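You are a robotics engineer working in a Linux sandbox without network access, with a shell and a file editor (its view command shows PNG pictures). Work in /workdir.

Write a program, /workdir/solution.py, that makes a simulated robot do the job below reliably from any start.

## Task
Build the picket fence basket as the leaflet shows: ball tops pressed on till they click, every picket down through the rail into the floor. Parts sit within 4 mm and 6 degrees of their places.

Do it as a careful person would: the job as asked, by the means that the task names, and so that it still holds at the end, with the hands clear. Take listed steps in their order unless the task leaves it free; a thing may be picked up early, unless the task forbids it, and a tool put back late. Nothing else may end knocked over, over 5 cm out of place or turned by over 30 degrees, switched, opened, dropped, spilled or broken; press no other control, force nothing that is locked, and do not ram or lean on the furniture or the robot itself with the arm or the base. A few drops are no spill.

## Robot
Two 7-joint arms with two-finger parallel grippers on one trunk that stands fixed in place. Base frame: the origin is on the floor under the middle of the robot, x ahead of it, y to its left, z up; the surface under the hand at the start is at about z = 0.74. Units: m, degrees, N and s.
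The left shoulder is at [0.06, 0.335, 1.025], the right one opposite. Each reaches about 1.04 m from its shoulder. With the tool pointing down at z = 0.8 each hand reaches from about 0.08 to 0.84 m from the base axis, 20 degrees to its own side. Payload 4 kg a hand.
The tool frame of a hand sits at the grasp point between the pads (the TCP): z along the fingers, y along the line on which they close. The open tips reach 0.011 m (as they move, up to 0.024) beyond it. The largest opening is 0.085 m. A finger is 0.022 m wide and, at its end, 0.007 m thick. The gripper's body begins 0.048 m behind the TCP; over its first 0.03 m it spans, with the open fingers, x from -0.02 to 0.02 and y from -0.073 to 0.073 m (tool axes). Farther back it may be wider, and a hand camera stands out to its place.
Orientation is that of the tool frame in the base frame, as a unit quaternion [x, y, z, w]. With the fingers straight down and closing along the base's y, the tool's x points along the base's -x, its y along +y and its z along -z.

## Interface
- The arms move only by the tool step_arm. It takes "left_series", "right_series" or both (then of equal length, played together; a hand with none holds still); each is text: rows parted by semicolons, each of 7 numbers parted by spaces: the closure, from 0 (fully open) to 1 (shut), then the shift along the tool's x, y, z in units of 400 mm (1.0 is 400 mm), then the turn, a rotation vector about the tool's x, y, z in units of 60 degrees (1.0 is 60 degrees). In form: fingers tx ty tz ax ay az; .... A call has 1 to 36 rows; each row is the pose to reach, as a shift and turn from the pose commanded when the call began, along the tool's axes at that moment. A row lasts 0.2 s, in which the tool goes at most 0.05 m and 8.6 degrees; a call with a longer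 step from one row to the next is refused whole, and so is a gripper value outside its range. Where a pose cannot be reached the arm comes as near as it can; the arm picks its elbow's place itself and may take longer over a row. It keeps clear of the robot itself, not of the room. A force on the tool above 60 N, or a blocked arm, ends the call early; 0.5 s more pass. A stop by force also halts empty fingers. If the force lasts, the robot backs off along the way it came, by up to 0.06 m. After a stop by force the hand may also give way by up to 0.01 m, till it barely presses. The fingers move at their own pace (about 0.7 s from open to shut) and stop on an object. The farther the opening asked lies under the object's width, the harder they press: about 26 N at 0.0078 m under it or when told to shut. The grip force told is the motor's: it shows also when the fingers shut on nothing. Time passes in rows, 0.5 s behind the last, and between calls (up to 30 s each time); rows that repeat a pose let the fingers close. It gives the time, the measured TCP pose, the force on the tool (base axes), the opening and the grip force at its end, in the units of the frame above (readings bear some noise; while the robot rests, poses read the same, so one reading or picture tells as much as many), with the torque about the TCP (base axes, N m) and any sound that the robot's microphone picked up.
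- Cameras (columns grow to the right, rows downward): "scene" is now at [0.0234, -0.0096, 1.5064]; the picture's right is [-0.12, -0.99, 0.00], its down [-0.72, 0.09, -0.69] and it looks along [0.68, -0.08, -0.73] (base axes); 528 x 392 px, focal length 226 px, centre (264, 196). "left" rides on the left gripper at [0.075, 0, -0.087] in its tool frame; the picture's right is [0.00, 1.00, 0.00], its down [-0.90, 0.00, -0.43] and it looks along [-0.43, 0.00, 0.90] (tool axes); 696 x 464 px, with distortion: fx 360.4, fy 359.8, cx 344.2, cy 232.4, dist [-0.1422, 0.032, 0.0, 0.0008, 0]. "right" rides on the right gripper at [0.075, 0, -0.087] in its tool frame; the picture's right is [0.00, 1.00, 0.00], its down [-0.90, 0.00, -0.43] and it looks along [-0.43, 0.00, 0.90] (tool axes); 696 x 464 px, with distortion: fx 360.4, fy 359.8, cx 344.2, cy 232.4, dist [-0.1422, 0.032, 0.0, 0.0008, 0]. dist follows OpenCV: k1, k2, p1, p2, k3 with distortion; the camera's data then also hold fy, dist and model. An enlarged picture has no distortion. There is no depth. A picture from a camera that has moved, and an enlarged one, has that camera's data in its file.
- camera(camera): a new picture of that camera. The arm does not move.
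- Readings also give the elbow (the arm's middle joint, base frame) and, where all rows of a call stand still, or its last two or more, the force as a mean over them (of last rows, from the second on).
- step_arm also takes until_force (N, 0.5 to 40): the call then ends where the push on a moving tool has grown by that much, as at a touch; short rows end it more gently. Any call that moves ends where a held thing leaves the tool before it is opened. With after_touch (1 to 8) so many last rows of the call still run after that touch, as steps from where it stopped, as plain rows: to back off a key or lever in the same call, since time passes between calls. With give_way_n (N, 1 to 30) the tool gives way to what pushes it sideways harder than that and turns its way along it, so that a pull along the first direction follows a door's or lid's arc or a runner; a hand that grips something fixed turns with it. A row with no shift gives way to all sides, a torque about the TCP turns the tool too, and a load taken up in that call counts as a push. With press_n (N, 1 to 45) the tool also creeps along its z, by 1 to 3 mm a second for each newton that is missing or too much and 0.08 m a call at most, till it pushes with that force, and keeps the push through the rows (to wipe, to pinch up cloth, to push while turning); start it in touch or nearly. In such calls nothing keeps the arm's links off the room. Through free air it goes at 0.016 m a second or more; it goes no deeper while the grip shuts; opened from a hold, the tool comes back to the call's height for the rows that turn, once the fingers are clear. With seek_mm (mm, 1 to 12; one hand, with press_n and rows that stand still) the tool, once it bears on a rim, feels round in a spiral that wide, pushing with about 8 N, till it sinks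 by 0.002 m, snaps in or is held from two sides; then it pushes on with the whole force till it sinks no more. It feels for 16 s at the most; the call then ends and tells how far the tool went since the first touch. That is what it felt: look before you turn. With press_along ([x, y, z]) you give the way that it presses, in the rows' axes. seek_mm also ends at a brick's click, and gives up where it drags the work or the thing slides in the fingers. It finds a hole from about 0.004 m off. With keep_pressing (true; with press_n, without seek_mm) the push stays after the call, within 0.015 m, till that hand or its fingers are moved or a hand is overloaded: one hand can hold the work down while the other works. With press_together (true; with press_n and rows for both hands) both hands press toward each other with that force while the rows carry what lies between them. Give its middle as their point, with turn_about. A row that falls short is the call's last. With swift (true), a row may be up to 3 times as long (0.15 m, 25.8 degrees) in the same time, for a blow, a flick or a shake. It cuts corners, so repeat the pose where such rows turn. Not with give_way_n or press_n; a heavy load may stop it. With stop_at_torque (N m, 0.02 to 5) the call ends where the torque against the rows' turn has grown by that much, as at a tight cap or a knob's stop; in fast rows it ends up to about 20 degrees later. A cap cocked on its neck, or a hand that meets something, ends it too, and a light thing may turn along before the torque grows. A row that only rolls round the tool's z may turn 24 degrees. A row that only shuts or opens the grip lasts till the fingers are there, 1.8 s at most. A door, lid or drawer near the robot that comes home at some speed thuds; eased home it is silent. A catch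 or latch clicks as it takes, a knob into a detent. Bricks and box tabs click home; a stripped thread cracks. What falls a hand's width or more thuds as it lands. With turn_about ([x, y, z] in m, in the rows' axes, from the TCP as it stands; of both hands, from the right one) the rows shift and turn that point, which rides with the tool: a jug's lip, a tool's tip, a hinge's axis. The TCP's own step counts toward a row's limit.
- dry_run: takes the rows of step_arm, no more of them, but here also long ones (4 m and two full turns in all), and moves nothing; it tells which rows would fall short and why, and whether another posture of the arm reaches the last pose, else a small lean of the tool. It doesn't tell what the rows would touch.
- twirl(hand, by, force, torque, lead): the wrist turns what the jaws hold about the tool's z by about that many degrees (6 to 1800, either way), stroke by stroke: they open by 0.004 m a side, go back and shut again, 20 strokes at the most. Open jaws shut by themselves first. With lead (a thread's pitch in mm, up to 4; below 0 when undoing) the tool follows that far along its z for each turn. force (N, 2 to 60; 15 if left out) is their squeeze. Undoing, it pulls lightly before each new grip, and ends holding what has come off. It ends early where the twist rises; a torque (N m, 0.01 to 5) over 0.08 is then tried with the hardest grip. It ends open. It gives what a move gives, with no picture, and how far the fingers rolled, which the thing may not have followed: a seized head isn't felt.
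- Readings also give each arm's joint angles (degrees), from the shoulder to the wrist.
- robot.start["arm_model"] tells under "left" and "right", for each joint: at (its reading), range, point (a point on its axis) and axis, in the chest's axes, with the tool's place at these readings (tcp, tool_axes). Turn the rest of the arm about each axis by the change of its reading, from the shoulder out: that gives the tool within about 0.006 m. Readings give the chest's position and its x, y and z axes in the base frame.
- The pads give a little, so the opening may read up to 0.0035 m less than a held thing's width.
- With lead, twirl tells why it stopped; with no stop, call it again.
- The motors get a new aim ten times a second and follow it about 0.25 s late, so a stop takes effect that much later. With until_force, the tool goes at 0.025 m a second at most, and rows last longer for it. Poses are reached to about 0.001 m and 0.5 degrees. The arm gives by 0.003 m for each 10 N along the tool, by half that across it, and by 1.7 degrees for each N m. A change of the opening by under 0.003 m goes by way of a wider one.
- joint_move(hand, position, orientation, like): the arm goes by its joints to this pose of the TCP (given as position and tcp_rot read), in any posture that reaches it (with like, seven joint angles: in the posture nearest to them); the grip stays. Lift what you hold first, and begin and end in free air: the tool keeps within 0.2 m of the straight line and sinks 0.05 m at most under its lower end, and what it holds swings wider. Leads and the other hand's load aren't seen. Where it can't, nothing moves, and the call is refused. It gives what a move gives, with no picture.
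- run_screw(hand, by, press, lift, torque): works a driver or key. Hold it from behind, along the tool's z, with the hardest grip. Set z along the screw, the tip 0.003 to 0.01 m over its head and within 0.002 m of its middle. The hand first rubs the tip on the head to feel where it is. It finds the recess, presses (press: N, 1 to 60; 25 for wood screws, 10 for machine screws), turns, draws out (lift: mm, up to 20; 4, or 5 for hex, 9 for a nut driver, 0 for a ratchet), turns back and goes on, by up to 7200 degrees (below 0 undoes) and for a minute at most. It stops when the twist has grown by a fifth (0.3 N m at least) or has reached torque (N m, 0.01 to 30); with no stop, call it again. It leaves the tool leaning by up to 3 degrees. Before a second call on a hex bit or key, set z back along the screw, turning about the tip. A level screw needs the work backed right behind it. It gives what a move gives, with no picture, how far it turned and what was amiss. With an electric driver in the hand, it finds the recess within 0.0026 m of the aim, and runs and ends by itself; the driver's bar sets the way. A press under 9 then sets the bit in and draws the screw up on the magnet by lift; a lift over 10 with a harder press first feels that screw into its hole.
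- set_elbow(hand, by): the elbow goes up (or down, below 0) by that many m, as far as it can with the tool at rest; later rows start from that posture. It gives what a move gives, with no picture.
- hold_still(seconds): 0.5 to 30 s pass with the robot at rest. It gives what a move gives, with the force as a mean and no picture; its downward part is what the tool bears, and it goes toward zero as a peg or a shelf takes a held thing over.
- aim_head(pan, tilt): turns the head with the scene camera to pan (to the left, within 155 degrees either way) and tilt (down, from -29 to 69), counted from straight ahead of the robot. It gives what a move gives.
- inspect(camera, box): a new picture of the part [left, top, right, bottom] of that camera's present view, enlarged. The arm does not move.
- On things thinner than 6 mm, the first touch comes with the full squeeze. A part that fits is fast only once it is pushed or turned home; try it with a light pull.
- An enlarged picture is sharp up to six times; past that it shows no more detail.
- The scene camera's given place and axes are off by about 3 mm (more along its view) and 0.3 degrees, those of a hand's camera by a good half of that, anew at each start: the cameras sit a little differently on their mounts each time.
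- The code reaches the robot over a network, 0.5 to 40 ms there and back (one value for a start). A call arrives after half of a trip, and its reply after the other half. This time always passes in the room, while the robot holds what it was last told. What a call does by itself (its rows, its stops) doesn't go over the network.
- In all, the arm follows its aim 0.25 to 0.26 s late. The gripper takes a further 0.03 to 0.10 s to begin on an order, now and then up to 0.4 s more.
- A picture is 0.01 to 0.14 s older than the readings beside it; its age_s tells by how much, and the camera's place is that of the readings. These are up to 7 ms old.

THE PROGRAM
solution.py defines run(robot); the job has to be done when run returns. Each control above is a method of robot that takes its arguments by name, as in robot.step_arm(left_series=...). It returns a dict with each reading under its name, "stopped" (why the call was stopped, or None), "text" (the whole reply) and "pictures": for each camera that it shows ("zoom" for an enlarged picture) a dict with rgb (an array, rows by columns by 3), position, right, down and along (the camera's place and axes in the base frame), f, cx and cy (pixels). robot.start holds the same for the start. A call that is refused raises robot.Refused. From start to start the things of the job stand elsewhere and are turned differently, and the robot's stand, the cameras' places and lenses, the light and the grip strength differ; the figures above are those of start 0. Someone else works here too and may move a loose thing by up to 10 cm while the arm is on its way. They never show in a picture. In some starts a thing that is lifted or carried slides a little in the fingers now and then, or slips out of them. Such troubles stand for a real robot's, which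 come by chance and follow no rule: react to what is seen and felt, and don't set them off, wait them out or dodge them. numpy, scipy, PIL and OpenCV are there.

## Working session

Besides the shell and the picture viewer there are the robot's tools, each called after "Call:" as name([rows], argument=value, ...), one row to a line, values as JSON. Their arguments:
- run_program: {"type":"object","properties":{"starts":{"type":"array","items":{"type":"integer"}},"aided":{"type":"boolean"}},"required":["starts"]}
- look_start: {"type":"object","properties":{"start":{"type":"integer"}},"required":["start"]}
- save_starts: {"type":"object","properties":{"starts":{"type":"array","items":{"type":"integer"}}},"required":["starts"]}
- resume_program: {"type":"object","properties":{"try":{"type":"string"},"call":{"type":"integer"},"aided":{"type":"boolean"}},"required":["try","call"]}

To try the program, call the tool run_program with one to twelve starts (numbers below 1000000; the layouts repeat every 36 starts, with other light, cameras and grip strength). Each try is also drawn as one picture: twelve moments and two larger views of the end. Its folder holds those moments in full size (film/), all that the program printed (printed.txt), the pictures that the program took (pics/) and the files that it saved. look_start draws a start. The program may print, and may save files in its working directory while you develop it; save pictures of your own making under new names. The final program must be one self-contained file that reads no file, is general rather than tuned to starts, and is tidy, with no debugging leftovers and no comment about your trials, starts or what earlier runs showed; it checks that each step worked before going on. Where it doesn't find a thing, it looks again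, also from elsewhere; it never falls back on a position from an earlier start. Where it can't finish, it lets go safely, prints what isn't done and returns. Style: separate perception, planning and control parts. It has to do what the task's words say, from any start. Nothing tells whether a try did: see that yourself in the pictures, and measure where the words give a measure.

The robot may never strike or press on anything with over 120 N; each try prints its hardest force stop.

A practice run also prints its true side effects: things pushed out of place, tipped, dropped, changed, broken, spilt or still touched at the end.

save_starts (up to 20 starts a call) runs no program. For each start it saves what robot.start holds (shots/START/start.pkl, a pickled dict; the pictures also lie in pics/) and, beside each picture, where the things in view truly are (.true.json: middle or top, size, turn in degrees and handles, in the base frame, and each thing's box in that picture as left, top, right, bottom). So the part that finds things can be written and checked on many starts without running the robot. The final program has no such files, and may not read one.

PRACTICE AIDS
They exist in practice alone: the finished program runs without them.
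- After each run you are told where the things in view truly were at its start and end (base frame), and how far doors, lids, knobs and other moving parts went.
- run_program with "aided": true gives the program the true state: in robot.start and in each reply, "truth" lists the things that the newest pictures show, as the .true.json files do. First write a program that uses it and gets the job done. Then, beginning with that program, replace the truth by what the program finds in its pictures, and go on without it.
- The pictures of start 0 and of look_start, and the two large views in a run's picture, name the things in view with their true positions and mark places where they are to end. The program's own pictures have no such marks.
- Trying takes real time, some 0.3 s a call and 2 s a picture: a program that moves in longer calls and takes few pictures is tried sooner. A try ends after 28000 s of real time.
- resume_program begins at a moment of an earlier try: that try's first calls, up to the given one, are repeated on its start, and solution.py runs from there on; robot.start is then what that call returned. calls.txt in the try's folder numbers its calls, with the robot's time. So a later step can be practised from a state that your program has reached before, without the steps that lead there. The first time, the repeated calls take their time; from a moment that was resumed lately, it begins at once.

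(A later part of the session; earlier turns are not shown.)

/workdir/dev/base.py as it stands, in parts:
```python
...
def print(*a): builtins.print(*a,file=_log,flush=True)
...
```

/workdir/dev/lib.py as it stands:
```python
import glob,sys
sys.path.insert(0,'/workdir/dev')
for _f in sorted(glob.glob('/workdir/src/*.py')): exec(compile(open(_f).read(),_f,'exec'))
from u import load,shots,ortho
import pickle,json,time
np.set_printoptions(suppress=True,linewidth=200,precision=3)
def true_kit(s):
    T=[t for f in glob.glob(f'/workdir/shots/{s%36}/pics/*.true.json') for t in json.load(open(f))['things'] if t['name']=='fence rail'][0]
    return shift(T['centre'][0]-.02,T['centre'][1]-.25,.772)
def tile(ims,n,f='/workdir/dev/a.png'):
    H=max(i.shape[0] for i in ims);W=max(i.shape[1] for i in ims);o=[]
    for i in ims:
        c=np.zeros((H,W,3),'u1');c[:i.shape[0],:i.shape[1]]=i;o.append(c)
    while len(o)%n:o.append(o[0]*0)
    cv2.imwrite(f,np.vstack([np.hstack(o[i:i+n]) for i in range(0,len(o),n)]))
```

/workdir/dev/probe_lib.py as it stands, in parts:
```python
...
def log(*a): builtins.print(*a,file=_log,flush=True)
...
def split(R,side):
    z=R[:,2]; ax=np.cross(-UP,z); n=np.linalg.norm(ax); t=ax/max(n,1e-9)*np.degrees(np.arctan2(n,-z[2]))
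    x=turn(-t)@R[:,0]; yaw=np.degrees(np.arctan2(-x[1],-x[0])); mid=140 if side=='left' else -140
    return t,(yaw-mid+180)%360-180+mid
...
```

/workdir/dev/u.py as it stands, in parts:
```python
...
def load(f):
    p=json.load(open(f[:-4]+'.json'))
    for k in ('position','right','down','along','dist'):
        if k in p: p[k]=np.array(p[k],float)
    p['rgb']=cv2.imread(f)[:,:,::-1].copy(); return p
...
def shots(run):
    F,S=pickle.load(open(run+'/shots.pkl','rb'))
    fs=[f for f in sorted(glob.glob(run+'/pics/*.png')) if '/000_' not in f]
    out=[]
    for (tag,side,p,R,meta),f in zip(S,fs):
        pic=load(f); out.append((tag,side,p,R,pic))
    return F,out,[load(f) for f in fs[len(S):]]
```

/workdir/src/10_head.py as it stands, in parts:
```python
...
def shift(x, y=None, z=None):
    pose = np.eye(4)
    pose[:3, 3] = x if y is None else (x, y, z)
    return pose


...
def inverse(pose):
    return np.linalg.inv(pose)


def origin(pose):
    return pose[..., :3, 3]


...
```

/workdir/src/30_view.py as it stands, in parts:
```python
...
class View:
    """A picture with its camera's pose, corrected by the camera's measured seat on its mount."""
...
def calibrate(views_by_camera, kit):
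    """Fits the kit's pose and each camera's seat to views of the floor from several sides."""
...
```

```bash
cd /workdir; python3 - <<'E'
import sys,re; sys.path.insert(0,'dev')
from lib import *
a=np.arcsin(.4298)
M=shift(.075,0,-.087); M[:3,:3]=np.array([[0,1,0],[-np.cos(a),0,-np.sin(a)],[-np.sin(a),0,np.cos(a)]]).T
X=[];Y=[]
for s in (1,4,7,8,12,15,20,29,30,31):
    F,S,rest=shots(f'runs/009_start{s}')
    d=pickle.load(open(f'shots/{s}/start.pkl','rb'))
    off={n:np.array([origin(View(x[4]).told@inverse(M))-x[2] for x in S if x[1]==n]) for n in('left','right')}
    o0={n:origin(View(d['pictures'][n]).told@inverse(M))-d[n+'_position'] for n in off}
    out=[]
    for n in off:
        V={n:[View(x[4]) for x in S if x[1]==n]}
        k,seats,used=calibrate(V,true_kit(s))
        out+=[n[0],'floor',np.round((origin(k)-F)*1000,1),'off',np.round(off[n].mean(0)*1000,1),np.round(o0[n]*1000,1)]
    print(s,*out)
    for l in open(f'runs/009_start{s}/log.txt').read().split('RAIL')[0].split('\n'):
        if ' w 0.018' in l and s not in(12,):
            p=np.array(eval(re.search(r'\[[^]]*\]',l).group())); c=np.array(eval(re.search(r'\d+, (\[[^]]*\])\)',l).group(1)))
            yaw=np.radians(90 if p[0]<F[0]-.1 else 140); ty=np.array([-np.sin(yaw),np.cos(yaw),0])
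            X.append(off['left'].mean(0)@ty);Y.append((c-p)@ty)
print(np.polyfit(X,Y,1),len(X),np.std(X),np.std(Y))
E
```

```text
1 l floor [-0.  -0.3  0.2] off [-0.5 -0.4  0. ] [-0.3 -0.2 -0.1] r floor [0.6 0.4 0.1] off [0.2 0.2 0.1] [ 0.1  0.2 -0.1]
4 l floor [-0.5  0.8 -0.2] off [-0.6  0.7 -0.2] [-0.6  0.7 -0.3] r floor [ 0.7 -0.2 -0.4] off [ 0.3 -0.3 -0.2] [ 0.2 -0.3 -0.1]
7 l floor [-1.1 -0.2 -0.1] off [-1.1  0.2 -0.4] [-1.3  0.1 -0.1] r floor [ 0.3 -0.4 -0.1] off [ 0.3 -0.1 -0.1] [ 0.3 -0.  -0.1]
8 l floor [-0.3  0.7 -0.3] off [-0.4  0.6 -0.2] [-0.4  0.7 -0.2] r floor [ 0.4 -0.5 -0.1] off [ 0.3 -0.4 -0.1] [ 0.2 -0.1 -0. ]
12 l floor [ 0.1 -1.  -0.1] off [-0.3 -0.8  0. ] [-0.1 -0.7 -0.2] r floor [-0.1  0.1  0.1] off [0.  0.2 0. ] [-0.   0.3 -0.1]
15 l floor [ 1.1 -0.3 -0.2] off [ 0.8 -0.5 -0.3] [ 1.  -0.3 -0.2] r floor [-0.2  0.4 -0.6] off [-0.3  0.2 -0.1] [-0.7  0.5 -0.1]
20 l floor [-1.3  0.  -0.3] off [-0.9 -0.1 -0.2] [-0.7  0.3 -0.2] r floor [-0.2 -0.2 -0. ] off [ 0.2 -0.2  0.1] [ 0.5 -0.2  0.1]
29 l floor [-0.8  0.6 -0.5] off [-0.7  0.5 -0.2] [-0.7  0.1 -0.2] r floor [ 0.  -0.2  0.1] off [ 0.1 -0.1 -0.1] [-0.   0.   0.1]
30 l floor [ 0.5  0.1 -0.2] off [ 0.6 -0.2 -0.2] [ 0.5 -0.2 -0.2] r floor [-0.5  0.3 -0. ] off [-0.5  0.1 -0.1] [-0.5  0.  -0.1]
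31 l floor [ 0.1  0.9 -0.3] off [ 0.1  0.9 -0.2] [ 0.5  1.3 -0.6] r floor [ 0.2 -0.6 -0.1] off [-0.1 -0.5 -0. ] [-0.1 -0.6 -0.1]
[-0.007  0.   ] 64 0.0005779673635780546 0.00041833486533599326
```

```bash
cd /workdir && ls -la . src dev runs | head -100 && cat src/10_head.py src/20_kit.py
```

```text
.:
total 40
drwxr-xr-x  8 agent agent 4096 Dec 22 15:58 .
drwxr-xr-x 22 root  root  4096 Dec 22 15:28 ..
drwxr-xr-x  2 agent agent 4096 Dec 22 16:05 dev
drwxr-xr-x  2 agent agent 4096 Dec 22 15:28 pics
drwxr-xr-x 20 agent agent 4096 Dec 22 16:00 runs
drwxr-xr-x 38 agent agent 4096 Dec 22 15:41 shots
-rw-r--r--  1 agent agent 4673 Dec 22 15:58 solution.py
drwxr-xr-x  2 agent agent 4096 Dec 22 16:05 src
drwxr-xr-x  3 agent agent 4096 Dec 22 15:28 start0

dev:
total 5652
drwxr-xr-x 2 agent agent    4096 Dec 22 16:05 .
drwxr-xr-x 8 agent agent    4096 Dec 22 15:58 ..
-rw-r--r-- 1 agent agent 2179420 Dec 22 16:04 a.png
-rw-r--r-- 1 agent agent    4023 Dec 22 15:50 base.py
-rw-r--r-- 1 agent agent     793 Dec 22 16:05 lib.py
-rw-r--r-- 1 agent agent 3565762 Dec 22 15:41 m1.png
-rw-r--r-- 1 agent agent     402 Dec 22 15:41 mont.py
-rw-r--r-- 1 agent agent     808 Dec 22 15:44 ortho.py
-rw-r--r-- 1 agent agent    2761 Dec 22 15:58 probe_lib.py
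-rw-r--r-- 1 agent agent     553 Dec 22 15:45 tile.py
-rw-r--r-- 1 agent agent    1903 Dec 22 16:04 u.py

runs:
total 80
drwxr-xr-x 20 agent agent 4096 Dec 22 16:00 .
drwxr-xr-x  8 agent agent 4096 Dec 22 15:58 ..
drwxr-xr-x  4 agent agent 4096 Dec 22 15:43 003_start9
drwxr-xr-x  4 agent agent 4096 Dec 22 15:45 004_start0
drwxr-xr-x  4 agent agent 4096 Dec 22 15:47 005_start0
drwxr-xr-x  4 agent agent 4096 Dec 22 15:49 006_start0
drwxr-xr-x  4 agent agent 4096 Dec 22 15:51 007_start0
drwxr-xr-x  4 agent agent 4096 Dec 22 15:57 008_start2
drwxr-xr-x  4 agent agent 4096 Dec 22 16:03 009_start1
drwxr-xr-x  4 agent agent 4096 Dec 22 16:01 009_start11
drwxr-xr-x  4 agent agent 4096 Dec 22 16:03 009_start12
drwxr-xr-x  4 agent agent 4096 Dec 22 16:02 009_start15
drwxr-xr-x  4 agent agent 4096 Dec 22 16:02 009_start20
drwxr-xr-x  4 agent agent 4096 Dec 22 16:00 009_start27
drwxr-xr-x  4 agent agent 4096 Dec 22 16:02 009_start29
drwxr-xr-x  4 agent agent 4096 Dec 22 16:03 009_start30
drwxr-xr-x  4 agent agent 4096 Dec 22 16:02 009_start31
drwxr-xr-x  4 agent agent 4096 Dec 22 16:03 009_start4
drwxr-xr-x  4 agent agent 4096 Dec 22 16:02 009_start7
drwxr-xr-x  4 agent agent 4096 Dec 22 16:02 009_start8

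src:
total 28
drwxr-xr-x 2 agent agent  4096 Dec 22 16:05 .
drwxr-xr-x 8 agent agent  4096 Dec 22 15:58 ..
-rw-r--r-- 1 agent agent  2666 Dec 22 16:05 10_head.py
-rw-r--r-- 1 agent agent  2102 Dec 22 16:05 20_kit.py
-rw-r--r-- 1 agent agent 11131 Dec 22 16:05 30_view.py
"""Builds the picket fence basket in the leaflet's order: posts, rail, ball tops, pickets.

Parts of this file:
  kit and geometry   the shapes of the kit and small pose helpers
  perception         finds the tray and the parts in pictures
  planning           reach, collisions, grasps and paths
  control            moves the hands and takes the pictures
  job                the leaflet's steps, each with its check

Lengths are in metres and angles in degrees. A pose is a 4 x 4 matrix in the base frame.
"""
import itertools
from dataclasses import dataclass

import cv2
import numpy as np
from scipy import ndimage
from scipy.optimize import least_squares
from scipy.spatial.transform import Rotation


class Setback(Exception):
    """A step did not go as planned; the job may look again and retry it."""


# ----------------------------------------------------------------------------------------------
# Geometry
# ----------------------------------------------------------------------------------------------

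EX, EY, EZ = np.eye(3)


def unit(v):
    v = np.asarray(v, float)
    return v / np.maximum(np.linalg.norm(v, axis=-1, keepdims=True), 1e-12)


def shift(x, y=None, z=None):
    pose = np.eye(4)
    pose[:3, 3] = x if y is None else (x, y, z)
    return pose


def turn(rotation_vector):
    pose = np.eye(4)
    pose[:3, :3] = cv2.Rodrigues(np.radians(np.asarray(rotation_vector, float)))[0]
    return pose


def inverse(pose):
    return np.linalg.inv(pose)


def origin(pose):
    return pose[..., :3, 3]


def axis(pose, i):
    return pose[..., :3, i]


def carry(pose, points):
    """Points given in the frame of a pose, in the frame that the pose is given in."""
    return np.asarray(points, float) @ pose[:3, :3].T + pose[:3, 3]


def turn_of(pose):
    return Rotation.from_matrix(pose[:3, :3]).as_rotvec(degrees=True)


def yaw_of(pose):
    return np.degrees(np.arctan2(pose[1, 0], pose[0, 0]))


def tilt_of(pose):
    return np.degrees(np.arccos(np.clip(pose[2, 2], -1, 1)))


def gap(a, b):
    """Distance and angle between two poses."""
    return np.linalg.norm(origin(a) - origin(b)), np.linalg.norm(turn_of(inverse(a) @ b))


def swing(a, b):
    """Rotation vector of the shortest turn from direction a to direction b."""
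    normal = np.cross(a, b)
    return unit(normal) * np.degrees(np.arctan2(np.linalg.norm(normal), np.dot(a, b)))


def nudge(pose, step):
    """The pose shifted by step[:3] and turned by step[3:], both in its own axes."""
    return pose @ shift(step[:3]) @ turn(step[3:])


def raised(pose, height):
    return shift(0, 0, height) @ pose


def wrap(angle):
    return (angle + 180) % 360 - 180


# ----------------------------------------------------------------------------------------------
# The kit. Its frame lies in the middle of the basket floor's top face, x toward the back.
# A part's frame lies in the middle of its foot; that of a ball top in the middle of its ball.
# ----------------------------------------------------------------------------------------------

MAT_Z, TABLE_Z = -0.020, -0.032
TABLE_HEIGHT = 0.740
MAT_X, MAT_Y = (-0.200, 0.115), (-0.375, 0.375)
FLOOR_HALF, RAIL_HALF, RAIL_WINDOW = (0.078, 0.102), (0.076, 0.100), (0.052, 0.076)
RAIL_THICKNESS, RAIL_SEAT = 0.008, 0.082
HOLES = [(0.064, -0.088), (0.064, 0.088), (-0.064, -0.088), (-0.064, 0.088)]
FLOOR_HOLE_RADIUS, RAIL_HOLE_RADIUS, SLOT_HALF = 0.0072, 0.0066, (0.0043, 0.0138)

POST_LENGTH, POST_RADIUS, POST_BODY, PEG_RADIUS = 0.116, 0.009, (0.015, 0.097), 0.005
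BALL_RADIUS, COLLAR_RADIUS, BALL_FOOT = 0.012, 0.0095, 0.018
PICKET_HALF, PICKET_SHOULDER, PICKET_LENGTH, PICKET_SEAT = (0.0025, 0.012), 0.126, 0.140, -0.016
HEART_LENGTH, HEART_HALF = 0.167, 0.025

# The leaflet's steps 5 and 6: colour, place and turn of each picket.
PICKET_PLACES = [
    ("white", 0.021, 0.088, 90), ("white", -0.021, 0.088, 90), ("white", 0.064, 0.0, 0),
    ("white", 0.021, -0.088, 90), ("white", -0.021, -0.088, 90),
    ("pink", 0.064, 0.043, 0), ("pink", 0.064, -0.043, 0),
    ("pink", -0.064, 0.043, 0), ("pink", -0.064, -0.043, 0), ("heart", -0.064, 0.0, 0),
]

# The tray's own holders: their sockets, and their blocks as (x from, x to, y from, y to, top).
POST_SOCKETS = [(-0.140, 0.169 + 0.054 * i, -0.017) for i in range(4)]
PICKET_SOCKETS = [(x, -0.170 - 0.055 * i, MAT_Z)
                  for x, count in ((-0.140, 3), (-0.050, 3), (0.040, 4)) for i in range(count)]
RAIL_REST = (0.020, 0.250, -0.006)
TRAY_BLOCKS = [
    (-0.078, 0.078, -0.102, 0.102, 0.0), (-0.155, -0.125, 0.146, 0.354, 0.004),
    (-0.153, -0.127, -0.303, -0.147, 0.003), (-0.063, -0.037, -0.303, -0.147, 0.003),
    (0.027, 0.053, -0.358, -0.147, 0.003),
    (-0.064, 0.104, 0.183, 0.191, -0.006), (-0.064, 0.104, 0.309, 0.317, -0.006),
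]
```

```bash
cd /workdir && cat src/30_view.py && cat dev/lib.py && cat dev/probe_lib.py
```

```text
# ----------------------------------------------------------------------------------------------
# Perception
# ----------------------------------------------------------------------------------------------

class View:
    """A picture with its camera's pose, corrected by the camera's measured seat on its mount."""

    def __init__(self, picture, seat=np.zeros(6)):
        self.rgb = np.asarray(picture["rgb"], np.float32)
        self.log = np.log(self.rgb + 8)
        self.told = shift(picture["position"])
        axes = np.column_stack([picture[name] for name in ("right", "down", "along")])
        self.told[:3, :3] = Rotation.from_matrix(axes).as_matrix()
        self.pose = nudge(self.told, seat)
        self.focal = np.array([picture["f"], picture.get("fy", picture["f"])])
        self.centre = np.array([picture["cx"], picture["cy"]]) - 0.5
        self.lens = np.asarray(picture.get("dist", np.zeros(5)), float)
        self.size = np.array(self.rgb.shape[1::-1])

    @property
    def eye(self):
        return origin(self.pose)

    def project(self, points, pose=None):
        local = carry(inverse(self.pose if pose is None else pose), points)
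        depth = np.maximum(local[..., 2], 1e-3)
        x, y = local[..., 0] / depth, local[..., 1] / depth
        k1, k2, p1, p2, k3 = self.lens
        r2 = np.minimum(x * x + y * y, 4)
        k = 1 + r2 * (k1 + r2 * (k2 + r2 * k3))
        bent = [x * k + 2 * p1 * x * y + p2 * (r2 + 2 * x * x),
                y * k + 2 * p2 * x * y + p1 * (r2 + 2 * y * y)]
        return np.stack(bent, -1) * self.focal + self.centre

    def pixel_size(self, points):
        return np.maximum((points - self.eye) @ axis(self.pose, 2), 1e-3) / self.focal[0]

    def inside(self, pixels, border=1):
        return np.all((pixels >= border) & (pixels <= self.size - 1 - border), -1)

    def sample(self, image, pixels):
        flat = np.clip(pixels, -1e4, 1e4).astype(np.float32).reshape(-1, pixels.shape[-2], 2)
        values = cv2.remap(image, flat, None, cv2.INTER_LINEAR, borderMode=cv2.BORDER_REPLICATE)
        return values.reshape(pixels.shape[:-1] + image.shape[2:])

    def colours(self, points):
        """Logarithms of red, green and blue at these points."""
        return self.sample(self.log, self.project(points))


def warmth(log_colours):
    """High on wood, low on the teal mat."""
    return log_colours[..., 0] - log_colours[..., 2]


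def redness(log_colours):
    return log_colours[..., 0] - log_colours[..., 1]


def plane_grid(xs, ys, z):
    x, y = np.meshgrid(xs, ys, indexing="ij")
    return np.stack([x, y, np.full_like(x, z)], -1)


# An outline is an array of edge samples, each a point, its tangent and its outward normal.

def edge_line(start, end, outward, spacing=0.004):
    start, end = np.array(start, float), np.array(end, float)
    count = max(1, round(np.linalg.norm(end - start) / spacing))
    return np.array([[start + (end - start) * (i + 0.5) / count, unit(end - start), outward]
                     for i in range(count)])


def edge_rectangle(x, y, z, half, outward, spacing=0.004):
    centre, sides = np.array([x, y, z]), []
    for normal, along, a, b in ((EX, EY, *half), (EY, EX, *half[::-1])):
        for sign in (-1, 1):
            middle, reach = centre + sign * a * normal, (b - 0.0015) * along
            sides.append(edge_line(middle - reach, middle + reach, sign * outward * normal, spacing))
    return np.concatenate(sides)


def edge_circle(centre, radius, outward, first=EX, second=EY, count=12):
    angles = np.arange(count)[:, None] * 2 * np.pi / count
    radial = np.cos(angles) * first + np.sin(angles) * second
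    tangent = np.cos(angles) * second - np.sin(angles) * first
    return np.stack([np.asarray(centre) + radius * radial, tangent, outward * radial], 1)


def carry_outline(pose, outline):
    moved = outline @ pose[:3, :3].T
    moved[:, 0] += origin(pose)
    return moved


def openings_outline(z, hole_radius):
    slots = [edge_rectangle(x, y, z, SLOT_HALF[::-1] if turned else SLOT_HALF, -1)
             for _, x, y, turned in PICKET_PLACES]
    return np.concatenate(slots + [edge_circle((x, y, z), hole_radius, -1) for x, y in HOLES])


def skyline(outline, eye):
    """The part of a top face's rim whose side wall is hidden from the eye."""
    return outline[np.sum(outline[:, 2] * (eye - outline[:, 0]), 1) < 0]


def floor_outline(eye):
    rim = edge_rectangle(0, 0, 0, FLOOR_HALF, 1)
    return np.concatenate([openings_outline(0, FLOOR_HOLE_RADIUS), skyline(rim, eye)])


def rail_outline(eye):
    rim = np.concatenate([edge_rectangle(0, 0, RAIL_THICKNESS, RAIL_HALF, 1),
                          edge_rectangle(0, 0, RAIL_THICKNESS, RAIL_WINDOW, -1)])
    return np.concatenate([openings_outline(RAIL_THICKNESS, RAIL_HOLE_RADIUS), skyline(rim, eye)])


def darker_outside(slopes):
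    return -slopes[..., 0]


def any_change(slopes):
    grey = slopes.mean(-1, keepdims=True)
    return np.sqrt(grey[..., 0] ** 2 + 6 * np.sum((slopes - grey) ** 2, -1))


class EdgeMatch:
    """The picture's edges that lie within some reach of an outline's samples."""

    def __init__(self, view, pose, outline, reach, contrast, camera=None):
        placed = carry_outline(pose, outline)
        points = placed[:, 0]
        pixels = view.project(points, camera)
        tangent = unit(view.project(points + 1e-4 * placed[:, 1], camera) - pixels)
        outward = view.project(points + 1e-4 * placed[:, 2], camera) - pixels
        normal = tangent[:, ::-1] * (1, -1)
        normal *= np.sign(np.sum(normal * outward, 1))[:, None]
        scale = view.pixel_size(points)
        count = int(np.clip(2 * reach / np.median(scale), 4, 160)) + 4
        steps = np.arange(-count, count + 1) / 2
        track = pixels[:, None] + steps[:, None] * normal[:, None]
        profile = np.mean([view.sample(view.rgb, track + side * tangent[:, None])
                           for side in (-2, -1, 0, 1, 2)], 0)
        slopes = ndimage.gaussian_filter1d(profile, 1.6, axis=1, order=1)
        strength = contrast(slopes / (profile.mean(1, keepdims=True) + 15))[:, 3:-3]
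        best = np.argmax(strength[:, 1:-1], 1) + 1
        before, peak, after = (strength[np.arange(len(best)), best + i] for i in (-1, 0, 1))
        offset = steps[3:-3][best] + 0.25 * (after - before) / np.maximum(2 * peak - before - after, 1e-6)
        self.shown = view.inside(track[:, 0]) & view.inside(track[:, -1])
        keep = self.shown & (peak > 0.008) & (peak >= np.maximum(before, after))
        self.view, self.points, self.scale = view, outline[keep, 0], scale[keep]
        self.normal, self.edges = normal[keep], (pixels + offset[:, None] * normal)[keep]

    def misses(self, pose, camera=None):
        """How far each sample lies off its edge."""
        pixels = self.view.project(carry(pose, self.points), camera)
        return np.sum((pixels - self.edges) * self.normal, 1) * self.scale


def tempered(misses, scale):
    """Residuals whose squares grow only slowly for samples that caught a wrong edge."""
    return np.sign(misses) * np.sqrt(np.log1p((misses / scale) ** 2))


def fit_outline(views, pose, outline_for, freedom, reaches, contrast=darker_outside):
    """Refines a pose on picture edges. Gives the pose and the share of its outline that was seen.

    freedom: the expected error along and about each of the pose's own axes; 0 holds it fixed.
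    """
    freedom, start = np.array(freedom, float), pose
    free = np.diag(freedom)[:, freedom > 0]
    state = np.zeros(free.shape[1])
    for reach in reaches:
        matches = [EdgeMatch(view, pose, outline_for(carry(inverse(pose), view.eye)), reach, contrast)
                   for view in views]

        def residuals(trial):
            misses = np.concatenate([match.misses(nudge(start, free @ trial)) for match in matches])
            return np.concatenate([tempered(misses, reach / 4), trial])

        state = least_squares(residuals, state, method="lm", max_nfev=200).x
        pose = nudge(start, free @ state)
    hits = sum(np.sum(np.abs(match.misses(pose)) < np.maximum(0.0005, match.scale)) for match in matches)
    return pose, hits / max(sum(match.shown.sum() for match in matches), 20)


def calibrate(views_by_camera, kit):
    """Fits the kit's pose and each camera's seat to views of the floor from several sides."""
    names = list(views_by_camera)
    kit_freedom = np.array([0.02, 0.02, 0.0001, 0, 0, 3])
    seat_freedom = np.array([0.0015] * 3 + [0.15] * 3) / 4

    def unpack(state):
        seats = {name: state[6 * i + 6:6 * i + 12] * seat_freedom * (2 if name == "scene" else 1)
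                 for i, name in enumerate(names)}
        return nudge(kit, state[:6] * kit_freedom), seats

    matches = []
    for name in names:
        for view in views_by_camera[name]:
            seen, share = fit_outline([view], kit, floor_outline, [0.02, 0.02, 0.005, 0.3, 0.3, 3],
                                      (0.008, 0.004, 0.002, 0.001))
            if share > 0.4:
                outline = floor_outline(carry(inverse(seen), view.eye))
                matches.append((name, EdgeMatch(view, seen, outline, 0.0008, darker_outside)))

    def residuals(state, scale):
        pose, seats = unpack(state)
        misses = [match.misses(pose, nudge(match.view.told, seats[name])) for name, match in matches]
        return np.concatenate([tempered(miss, scale) for miss in misses] + [state * 0.0003 / scale])

    state = np.zeros(6 + 6 * len(names))
    for scale in (0.004, 0.0003):
        state = least_squares(residuals, state, args=(scale,), method="lm").x
    used = {name: sum(other == name for other, _ in matches) for name in names}
    return *unpack(state), used


def find_kit(view):
    """The kit's rough pose from an overview: the teal mat with its wooden floor and blocks."""
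    cell, z = 0.005, TABLE_HEIGHT - TABLE_Z
    xs, ys = np.arange(0.0, 1.1, cell), np.arange(-0.9, 0.9, cell)
    plan = warmth(view.colours(plane_grid(xs, ys, z - 0.008))).astype(np.float32)
    around = plane_grid(np.arange(-70, 56) * cell, np.arange(-90, 91) * cell, 0)
    best = (0.4, None)
    for yaw in range(-24, 25, 2):
        x, y, _ = np.moveaxis(carry(turn(-yaw * EZ), around), -1, 0)

        def within(x0, x1, y0, y1, margin=0.0):
            return (x > x0 - margin) & (x < x1 + margin) & (y > y0 - margin) & (y < y1 + margin)

        wood = ~within(*MAT_X, *MAT_Y)
        for block in TRAY_BLOCKS:
            wood |= within(*block[:4])
        known = within(*MAT_X, *MAT_Y, 0.03) & ~within(-0.13, 0.2, -0.42, -0.14)
        scores = cv2.matchTemplate(plan, wood.astype(np.float32), cv2.TM_CCOEFF_NORMED,
                                   mask=known.astype(np.float32))
        scores = np.where(np.abs(scores) <= 1, scores, 0)
        i, j = np.unravel_index(np.argmax(scores), scores.shape)
        if scores[i, j] > best[0]:
            best = scores[i, j], shift(xs[i + 70], ys[j + 90], z) @ turn(yaw * EZ)
    if best[1] is None:
        return None
    return fit_outline([view], best[1], floor_outline, [0.01, 0.01, 0, 0, 0, 1], (0.008, 0.006))[0]


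import glob,sys
sys.path.insert(0,'/workdir/dev')
for _f in sorted(glob.glob('/workdir/src/*.py')): exec(compile(open(_f).read(),_f,'exec'))
from u import load,shots,ortho
import pickle,json,time
np.set_printoptions(suppress=True,linewidth=200,precision=3)
def true_kit(s):
    T=[t for f in glob.glob(f'/workdir/shots/{s%36}/pics/*.true.json') for t in json.load(open(f))['things'] if t['name']=='fence rail'][0]
    return shift(T['centre'][0]-.02,T['centre'][1]-.25,.772)
def tile(ims,n,f='/workdir/dev/a.png'):
    H=max(i.shape[0] for i in ims);W=max(i.shape[1] for i in ims);o=[]
    for i in ims:
        c=np.zeros((H,W,3),'u1');c[:i.shape[0],:i.shape[1]]=i;o.append(c)
    while len(o)%n:o.append(o[0]*0)
    cv2.imwrite(f,np.vstack([np.hstack(o[i:i+n]) for i in range(0,len(o),n)]))
import numpy as np, time, pickle, builtins
from scipy.spatial.transform import Rotation
_log=open('log.txt','w')
def log(*a): builtins.print(*a,file=_log,flush=True)
UP=np.array([0.,0,1]); CAM=np.array([.075,0,-.087])
def turn(v): return Rotation.from_rotvec(v,degrees=True).as_matrix()
def rotvec(R): return Rotation.from_matrix(R).as_rotvec(degrees=True)
def tool_axes(yaw,pitch=0.,roll=0.): return turn(UP*yaw)@np.diag([-1.,1,-1])@turn([0,pitch,0])@turn([roll,0,0])
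def split(R,side):
    z=R[:,2]; ax=np.cross(-UP,z); n=np.linalg.norm(ax); t=ax/max(n,1e-9)*np.degrees(np.arctan2(n,-z[2]))
    x=turn(-t)@R[:,0]; yaw=np.degrees(np.arctan2(-x[1],-x[0])); mid=140 if side=='left' else -140
    return t,(yaw-mid+180)%360-180+mid
STD=('time_s','left_','right_','chest','head','left joints','right joints')
class Hand:
    def __init__(s,robot,side):
        s.robot=robot; s.side=side; s.r=robot.start; s.g=0.; s.cp=s.p; s.cR=s.R; s.track=None
    @property
    def p(s): return np.array(s.r[s.side+'_position'])
    @property
    def R(s): return Rotation.from_quat(s.r[s.side+'_tcp_rot']).as_matrix()
    def go(s,*way,g=None,step=.045,hold=0,**kw):
        if g is not None: s.g=g
        P=[];p0,R0=s.cp,s.cR
        for p,R in way or [(p0,R0)]:
            p=np.array(p,float); (t0,y0),(t1,y1)=split(R0,s.side),split(R,s.side)
            n=max(1,int(np.ceil(max(np.linalg.norm(p-p0)/step,np.hypot(np.linalg.norm(t1-t0),y1-y0)/7.2))))
            P+=[(p0+(p-p0)*a,turn(t0+(t1-t0)*a)@tool_axes(y0+(y1-y0)*a)) for a in np.arange(1,n+1)/n]; p0,R0=p,R
        P+=P[-1:]*hold
        while P:
            rows=[]
            while P and len(rows)<36:
                w=rotvec(s.cR.T@P[0][1])
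                if np.linalg.norm(w)>165: break
                p,R=P.pop(0); rows.append([s.g,*(s.cR.T@(p-s.cp)/.4),*(w/60)])
            t=time.time()
            s.r=r=s.robot.step_arm(**{s.side+'_series':';'.join(' '.join('%.5f'%v for v in r) for r in rows)},**kw)
            k=s.side; e=s.p-p; w=rotvec(s.R@R.T)
            tr=''
            if s.track is not None:
                T=r['truth'][s.track]; tr=(np.round(s.R.T@(T['centre']-s.p)*1000,0),T['tilt'],T['centre'])
            log(k[0],'%.1f'%(time.time()-t),r['time_s'],r[k+'_position'],'e',np.round(e*1000,1),np.round(w,1),'w',r[k+'_grip_width'],r[k+'_gripper_force'],np.round(r[k+'_joint angles']).astype(int),tr,[l for l in r['text'].split('\n') if not l.startswith(STD)] or '')
            s.cp,s.cR=p,R
            if r['stopped'] or np.linalg.norm(e)>.003: s.cp=s.p
            if np.linalg.norm(w)>1: s.cR=s.R
            if r['stopped']: break
        return r
def look(target,yaw,pitch,dist,off=12):
    R=tool_axes(yaw,pitch); d=turn([0,-off,0])@UP
    return np.array(target)-dist*R@d-R@CAM,R
```

View /workdir/start0/pics/000_scene.png

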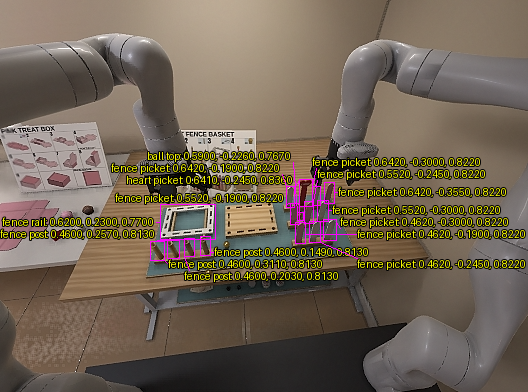

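```bash
cd /workdir && cat dev/u.py && sed -n '/^def run/,$p' solution.py && python - <<'E'
exec(open('dev/lib.py').read())
F,S,rest=shots('009_start7') if False else shots('runs/009_start7') if False else (None,None,None)
E
ls runs/009_start7/pics | head -50; ls runs/008_start2/pics | head -80
```

```text
import json,cv2,numpy as np
def load(f):
    p=json.load(open(f[:-4]+'.json'))
    for k in ('position','right','down','along','dist'):
        if k in p: p[k]=np.array(p[k],float)
    p['rgb']=cv2.imread(f)[:,:,::-1].copy(); return p
def project(pic,P):
    d=np.asarray(P,float)-pic['position']; z=d@pic['along']; x=d@pic['right']/z; y=d@pic['down']/z
    if 'dist' in pic:
        k1,k2,p1,p2,k3=pic['dist']; r2=x*x+y*y; k=1+k1*r2+k2*r2*r2+k3*r2**3
        x,y=x*k+2*p1*x*y+p2*(r2+2*x*x),y*k+p1*(r2+2*y*y)+2*p2*x*y
    return np.stack([pic['cx']+pic['f']*x,pic['cy']+pic.get('fy',pic['f'])*y],-1)
def ortho(pic,o,a,b,ra,rb,res,grid=10,gain=1):
    A=np.arange(ra[0],ra[1],res);B=np.arange(rb[0],rb[1],res)
    P=np.array(o)+(A[None,:,None]*np.array(a)+B[:,None,None]*np.array(b))/1000
    uv=project(pic,P).astype('f4')-0.5
    im=cv2.remap(pic['rgb'][:,:,::-1].copy(),uv[...,0],uv[...,1],cv2.INTER_CUBIC)
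    im=np.clip(im*float(gain),0,255).astype('u1')
    ov=im.copy()
    for g in range(int(np.ceil(ra[0]/grid))*grid,int(ra[1]),grid):
        x=int(round((g-ra[0])/res)); cv2.line(ov,(x,0),(x,9999),(0,255,0),1)
    for g in range(int(np.ceil(rb[0]/grid))*grid,int(rb[1]),grid):
        x=int(round((g-rb[0])/res)); cv2.line(ov,(0,x),(9999,x),(0,255,0),1)
    im=cv2.addWeighted(im,.75,ov,.25,0)
    for g in range(int(np.ceil(ra[0]/grid/2))*grid*2,int(ra[1]),grid*2): cv2.putText(im,str(g),(int((g-ra[0])/res),10),0,.35,(0,255,255))
    for g in range(int(np.ceil(rb[0]/grid))*grid,int(rb[1]),grid): cv2.putText(im,str(g),(0,int((g-rb[0])/res)),0,.35,(0,255,255))
    return im
import glob,pickle
def shots(run):
    F,S=pickle.load(open(run+'/shots.pkl','rb'))
    fs=[f for f in sorted(glob.glob(run+'/pics/*.png')) if '/000_' not in f]
    out=[]
    for (tag,side,p,R,meta),f in zip(S,fs):
        pic=load(f); out.append((tag,side,p,R,pic))
    return F,out,[load(f) for f in fs[len(S):]]
def run(robot):
    L=Hand(robot,'left'); R=Hand(robot,'right'); T=robot.start['truth']
    rail=np.array(T[0]['centre']); F=np.array([rail[0]-.02,rail[1]-.25,.772]); shots=[]
    def snap(H,tag):
        pic=robot.camera(camera=H.side)['pictures'][H.side]; shots.append((tag,H.side,H.p,H.R,{k:v for k,v in pic.items() if k!='rgb'}))
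    for H,sg,O in ((R,-1,L),(L,1,R)):
        O.go(([.36,-sg*.45,1.05],tool_axes(-sg*30)))
        for y,p in ((0,-20),(80,5),(160,22)):
            H.go(look(F,sg*y,p,.29),hold=1); snap(H,'floor')
        for dx,dy in ((0,.15),(-.1,.25),(-.05,.4)):
            H.go(look(F+[dx,sg*dy,0],sg*90 if dy<.2 else 0,0 if dy<.2 else -12,.36),hold=1); snap(H,'survey')
    L.go(([.36,.45,1.05],tool_axes(30)))
    r=robot.aim_head(pan=float(np.degrees(np.arctan2(F[1],F[0]))),tilt=52); log(r['text'][-200:],r['pictures'].keys())
    robot.camera(camera='scene'); robot.inspect(camera='scene',box=[204,151,324,241])
    D=tool_axes(90,15);D2=tool_axes(140,15)
    for i,h in enumerate([(64,-88),(-64,-88),(64,88),(-64,88)]):
        h=F[:2]+np.array(h)/1000; p=L.r['truth'][i+1]['centre'][:2]; L.track=i+1; log('POST',i)
        L.go((L.cp*[1,1,0]+[0,0,.94],L.cR),([*p,.93],D),g=.5); L.go(([*p,.853],D),step=.02); L.go(g=1)
        if L.go(([*p,.975],D),([*h,.975],D2),([*h,.878],D2))['stopped']: robot.camera(camera='left'); L.go(hold=4);robot.camera(camera='scene'); continue
        L.go(([*h,.845],D2),step=.004,until_force=8); L.go(g=.5)
    log('RAIL'); L.track=0; g=np.array(L.r['truth'][0]['centre'][:2])+[-.064,0]; h=F[:2]+[-.064,0]; D=tool_axes(90)
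    L.go((L.cp*[1,1,0]+[0,0,.94],L.cR),([*g,.93],D),([*g,.81],D),g=.45); L.go(([*g,.782],D),step=.015); L.go(g=1)
    if not L.go(([*g,.92],D),([*h,.92],D),([*h,.895],D))['stopped']:
        L.go(([*h,.855],D),step=.004,until_force=8)
    L.go(g=.5); L.go((L.cp+[0,0,.08],L.cR))
    pickle.dump((F,shots),open('shots.pkl','wb'))
000_left.json
000_left.png
000_right.json
000_right.png
000_scene.json
000_scene.png
003_right.json
003_right.png
006_right.json
006_right.png
008_right.json
008_right.png
011_right.json
011_right.png
013_right.json
013_right.png
016_right.json
016_right.png
019_left.json
019_left.png
022_left.json
022_left.png
024_left.json
024_left.png
027_left.json
027_left.png
029_left.json
029_left.png
032_left.json
032_left.png
035_scene.json
035_scene.png
036_zoom.json
036_zoom.png
000_left.json
000_left.png
000_right.json
000_right.png
000_scene.json
000_scene.png
010_zoom.json
010_zoom.png
011_left.json
011_left.png
012_zoom.json
012_zoom.png
058_zoom.json
058_zoom.png
067_zoom.json
067_zoom.png
068_left.json
068_left.png
073_zoom.json
073_zoom.png
076_left.json
076_left.png
077_zoom.json
077_zoom.png
078_zoom.json
078_zoom.png
086_left.json
086_left.png
087_zoom.json
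087_zoom.png
106_zoom.json
106_zoom.png
107_right.json
107_right.png
108_zoom.json
108_zoom.png
115_zoom.json
115_zoom.png
```

```bash
cd /workdir && python - <<'E'
import pickle,json,numpy as np
s=pickle.load(open('shots/0/start.pkl','rb'))
print(s.keys())
print(json.dumps(s['arm_model'],indent=0,default=lambda x:np.array(x).tolist()).replace('\n',' '))
print({k:(v if k!='rgb' else v.shape) for k,v in s['pictures']['left'].items()})
print(open('shots/0/pics/000_scene.true.json').read()[:2500])
E
```

```text
dict_keys(['stopped', 'text', 'time_s', 'left_position', 'left_tcp_rot', 'left_ft_force', 'left_ft_torque', 'left_grip_width', 'left_gripper_force', 'left_joint angles', 'left_elbow', 'right_position', 'right_tcp_rot', 'right_ft_force', 'right_ft_torque', 'right_grip_width', 'right_gripper_force', 'right_joint angles', 'right_elbow', 'chest position', 'chest axes', 'head pan, tilt', 'pictures', 'arm_model'])
{ "left": { "at": [ 5.29, 17.32, -29.32, 80.52, 8.43, 84.33, 145.65 ], "range": [ [ -175.0, 175.0 ], [ -126.0, 126.0 ], [ -175.0, 175.0 ], [ 2.0, 145.0 ], [ -175.0, 175.0 ], [ -117.0, 117.0 ], [ -175.0, 175.0 ] ], "point": [ [ 0.06, 0.33, -0.1284 ], [ 0.0605, 0.3354, 0.0 ], [ 0.1235, 0.3359, 0.2008 ], [ 0.1823, 0.3249, 0.4026 ], [ 0.3501, 0.2027, 0.3829 ], [ 0.4371, 0.1431, 0.3725 ], [ 0.437, 0.1429, 0.205 ] ], "axis": [ [ 0.0, 0.0, -1.0 ], [ 0.0922, 0.9957, 0.0 ], [ 0.2964, -0.0275, 0.9547 ], [ 0.5459, 0.8251, -0.1458 ], [ 0.8218, -0.5612, -0.0988 ], [ 0.5639, 0.8258, 0.0001 ], [ 0.0001, 0.0, -1.0 ] ], "slides": [ false, false, false, false, false, false, false ], "tcp": [ 0.437, 0.1429, 0.063 ], "tool_axes": [ [ -1.0, -0.0005, -0.0001 ], [ -0.0005, 1.0, 0.0 ], [ 0.0001, 0.0, -1.0 ] ] }, "right": { "at": [ -36.85, 33.58, -77.78, 84.74, 32.76, 87.65, 139.92 ],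 "range": [ [ -175.0, 175.0 ], [ -126.0, 126.0 ], [ -175.0, 175.0 ], [ 2.0, 145.0 ], [ -175.0, 175.0 ], [ -117.0, 117.0 ], [ -175.0, 175.0 ] ], "point": [ [ 0.06, -0.33, -0.1284 ], [ 0.0568, -0.3343, 0.0 ], [ 0.1461, -0.4092, 0.1753 ], [ 0.2358, -0.4748, 0.354 ], [ 0.3919, -0.3366, 0.3491 ], [ 0.4728, -0.2683, 0.3448 ], [ 0.4728, -0.2681, 0.1773 ] ], "axis": [ [ 0.0, 0.0, 1.0 ], [ 0.5998, 0.8002, 0.0 ], [ -0.4425, 0.3317, -0.8331 ], [ -0.5246, 0.6577, 0.5405 ], [ -0.7648, -0.6431, 0.0402 ], [ -0.6436, 0.7654, -0.0002 ], [ -0.0008, -0.0004, 1.0 ] ], "slides": [ false, false, false, false, false, false, false ], "tcp": [ 0.4729, -0.268, 0.0353 ], "tool_axes": [ [ -1.0, 0.0003, -0.0008 ], [ 0.0003, 1.0, 0.0004 ], [ 0.0008, 0.0004, -1.0 ] ] } }
{'position': array([0.3626, 0.1424, 1.1745]), 'right': array([-9.e-04,  1.e+00,  2.e-04]), 'down': array([9.030e-01, 7.000e-04, 4.295e-01]), 'along': array([ 4.295e-01,  6.000e-04, -9.030e-01]), 'f': 360.4, 'cx': 344.2, 'cy': 232.4, 'fy': 359.8, 'dist': array([-0.1422,  0.032 ,  0.    ,  0.0008,  0.    ]), 'model': 'radial', 'age_s': 0.05, 'rgb': (464, 696, 3)}
{"time_s": 0.0, "things": [{"name": "fence rail", "centre": [0.62, 0.23, 0.77], "size": [0.2, 0.152, 0.008], "yaw": -90.0, "tilt": 0, "foot_top_z": [0.766, 0.774], "box": [160, 204, 215, 239]}, {"name": "fence post", "centre": [0.46, 0.311, 0.813], "size": [0.018, 0.018, 0.116], "yaw": -90.0, "tilt": 0, "foot_top_z": [0.755, 0.871], "box": [150, 241, 164, 260]}, {"name": "fence post", "centre": [0.46, 0.257, 0.813], "size": [0.018, 0.018, 0.116], "yaw": -90.0, "tilt": 0, "foot_top_z": [0.755, 0.871], "box": [167, 240, 179, 258]}, {"name": "fence post", "centre": [0.46, 0.203, 0.813], "size": [0.018, 0.018, 0.116], "yaw": -90.0, "tilt": 0, "foot_top_z": [0.755, 0.871], "box": [184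, 238, 194, 256]}, {"name": "fence post", "centre": [0.46, 0.149, 0.813], "size": [0.018, 0.018, 0.116], "yaw": -90.0, "tilt": 0, "foot_top_z": [0.755, 0.871], "box": [200, 236, 210, 255]}, {"name": "fence picket", "centre": [0.552, -0.245, 0.822], "size": [0.024, 0.005, 0.14], "yaw": -90.0, "tilt": 2, "foot_top_z": [0.752, 0.892], "box": [304, 201, 313, 223]}, {"name": "heart picket", "centre": [0.641, -0.245, 0.836], "size": [0.05, 0.006, 0.167], "yaw": -90.0, "tilt": 1, "foot_top_z": [0.752, 0.919], "box": [299, 179, 312, 206]}, {"name": "fence picket", "centre": [0.462, -0.19, 0.822], "size": [0.024, 0.005, 0.14], "yaw": -90.0, "tilt": 2, "foot_top_z": [0.752, 0.892], "box": [295, 222, 305, 243]}, {"name": "fence picket", "centre": [0.552, -0.19, 0.822], "size": [0.024, 0.005, 0.14], "yaw": -90.0, "tilt": 2, "foot_top_z": [0.752, 0.892], "box": [290, 203, 299, 224]}, {"name": "fence picket", "centre": [0.642, -0.19, 0.822], "size": [0.024, 0.005, 0.14], "yaw": -90.0, "tilt": 2, "foot_top_z": [0.752, 0.892], "box": [286, 186, 294, 207]}, {"name": "fence picket", "centre": [0.642, -0.355, 0.822], "size": [0.024, 0.005, 0.14], "yaw": -90.0, "tilt": 2, "foot_top_z": [0.752, 0.892], "box": [324, 182, 334, 203]}, {"name": "fence picket", "centre": [0.462, -0.3, 0.822], "size": [0.024, 0.005, 0.14], "yaw": -90.0, "tilt": 2, "foot_top_z": [0.752, 0.892], "box": [323, 219, 336, 240]}, {"name": "fence picket", "centre": [0.552, -0.3, 0.822], "size": [0.024, 0.005, 0.14], "yaw": -90.0, "tilt": 2, "foot_top_z": [0.752, 0.892], "box": [317, 200, 328, 221]}, {"name": "fence picket", "centre": [0.642, -0.3, 0.822], "size": [0.024, 0.005, 0.14], "yaw": -90.0, "tilt": 2, "foot_top_z": [0.752, 0.892], "box": [312, 186, 320, 205]}, {"name": "fence picket", "centre": [0.462, -0.245, 0.822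], "size"
```

```bash
cd /workdir && python - <<'E'
exec(open('dev/lib.py').read())
F,S,rest=shots('runs/009_start7')
tile([s[4]['rgb'][:,:,::-1] for s in S if s[0]=='survey'],3)
E
```

```text
(no output)
```

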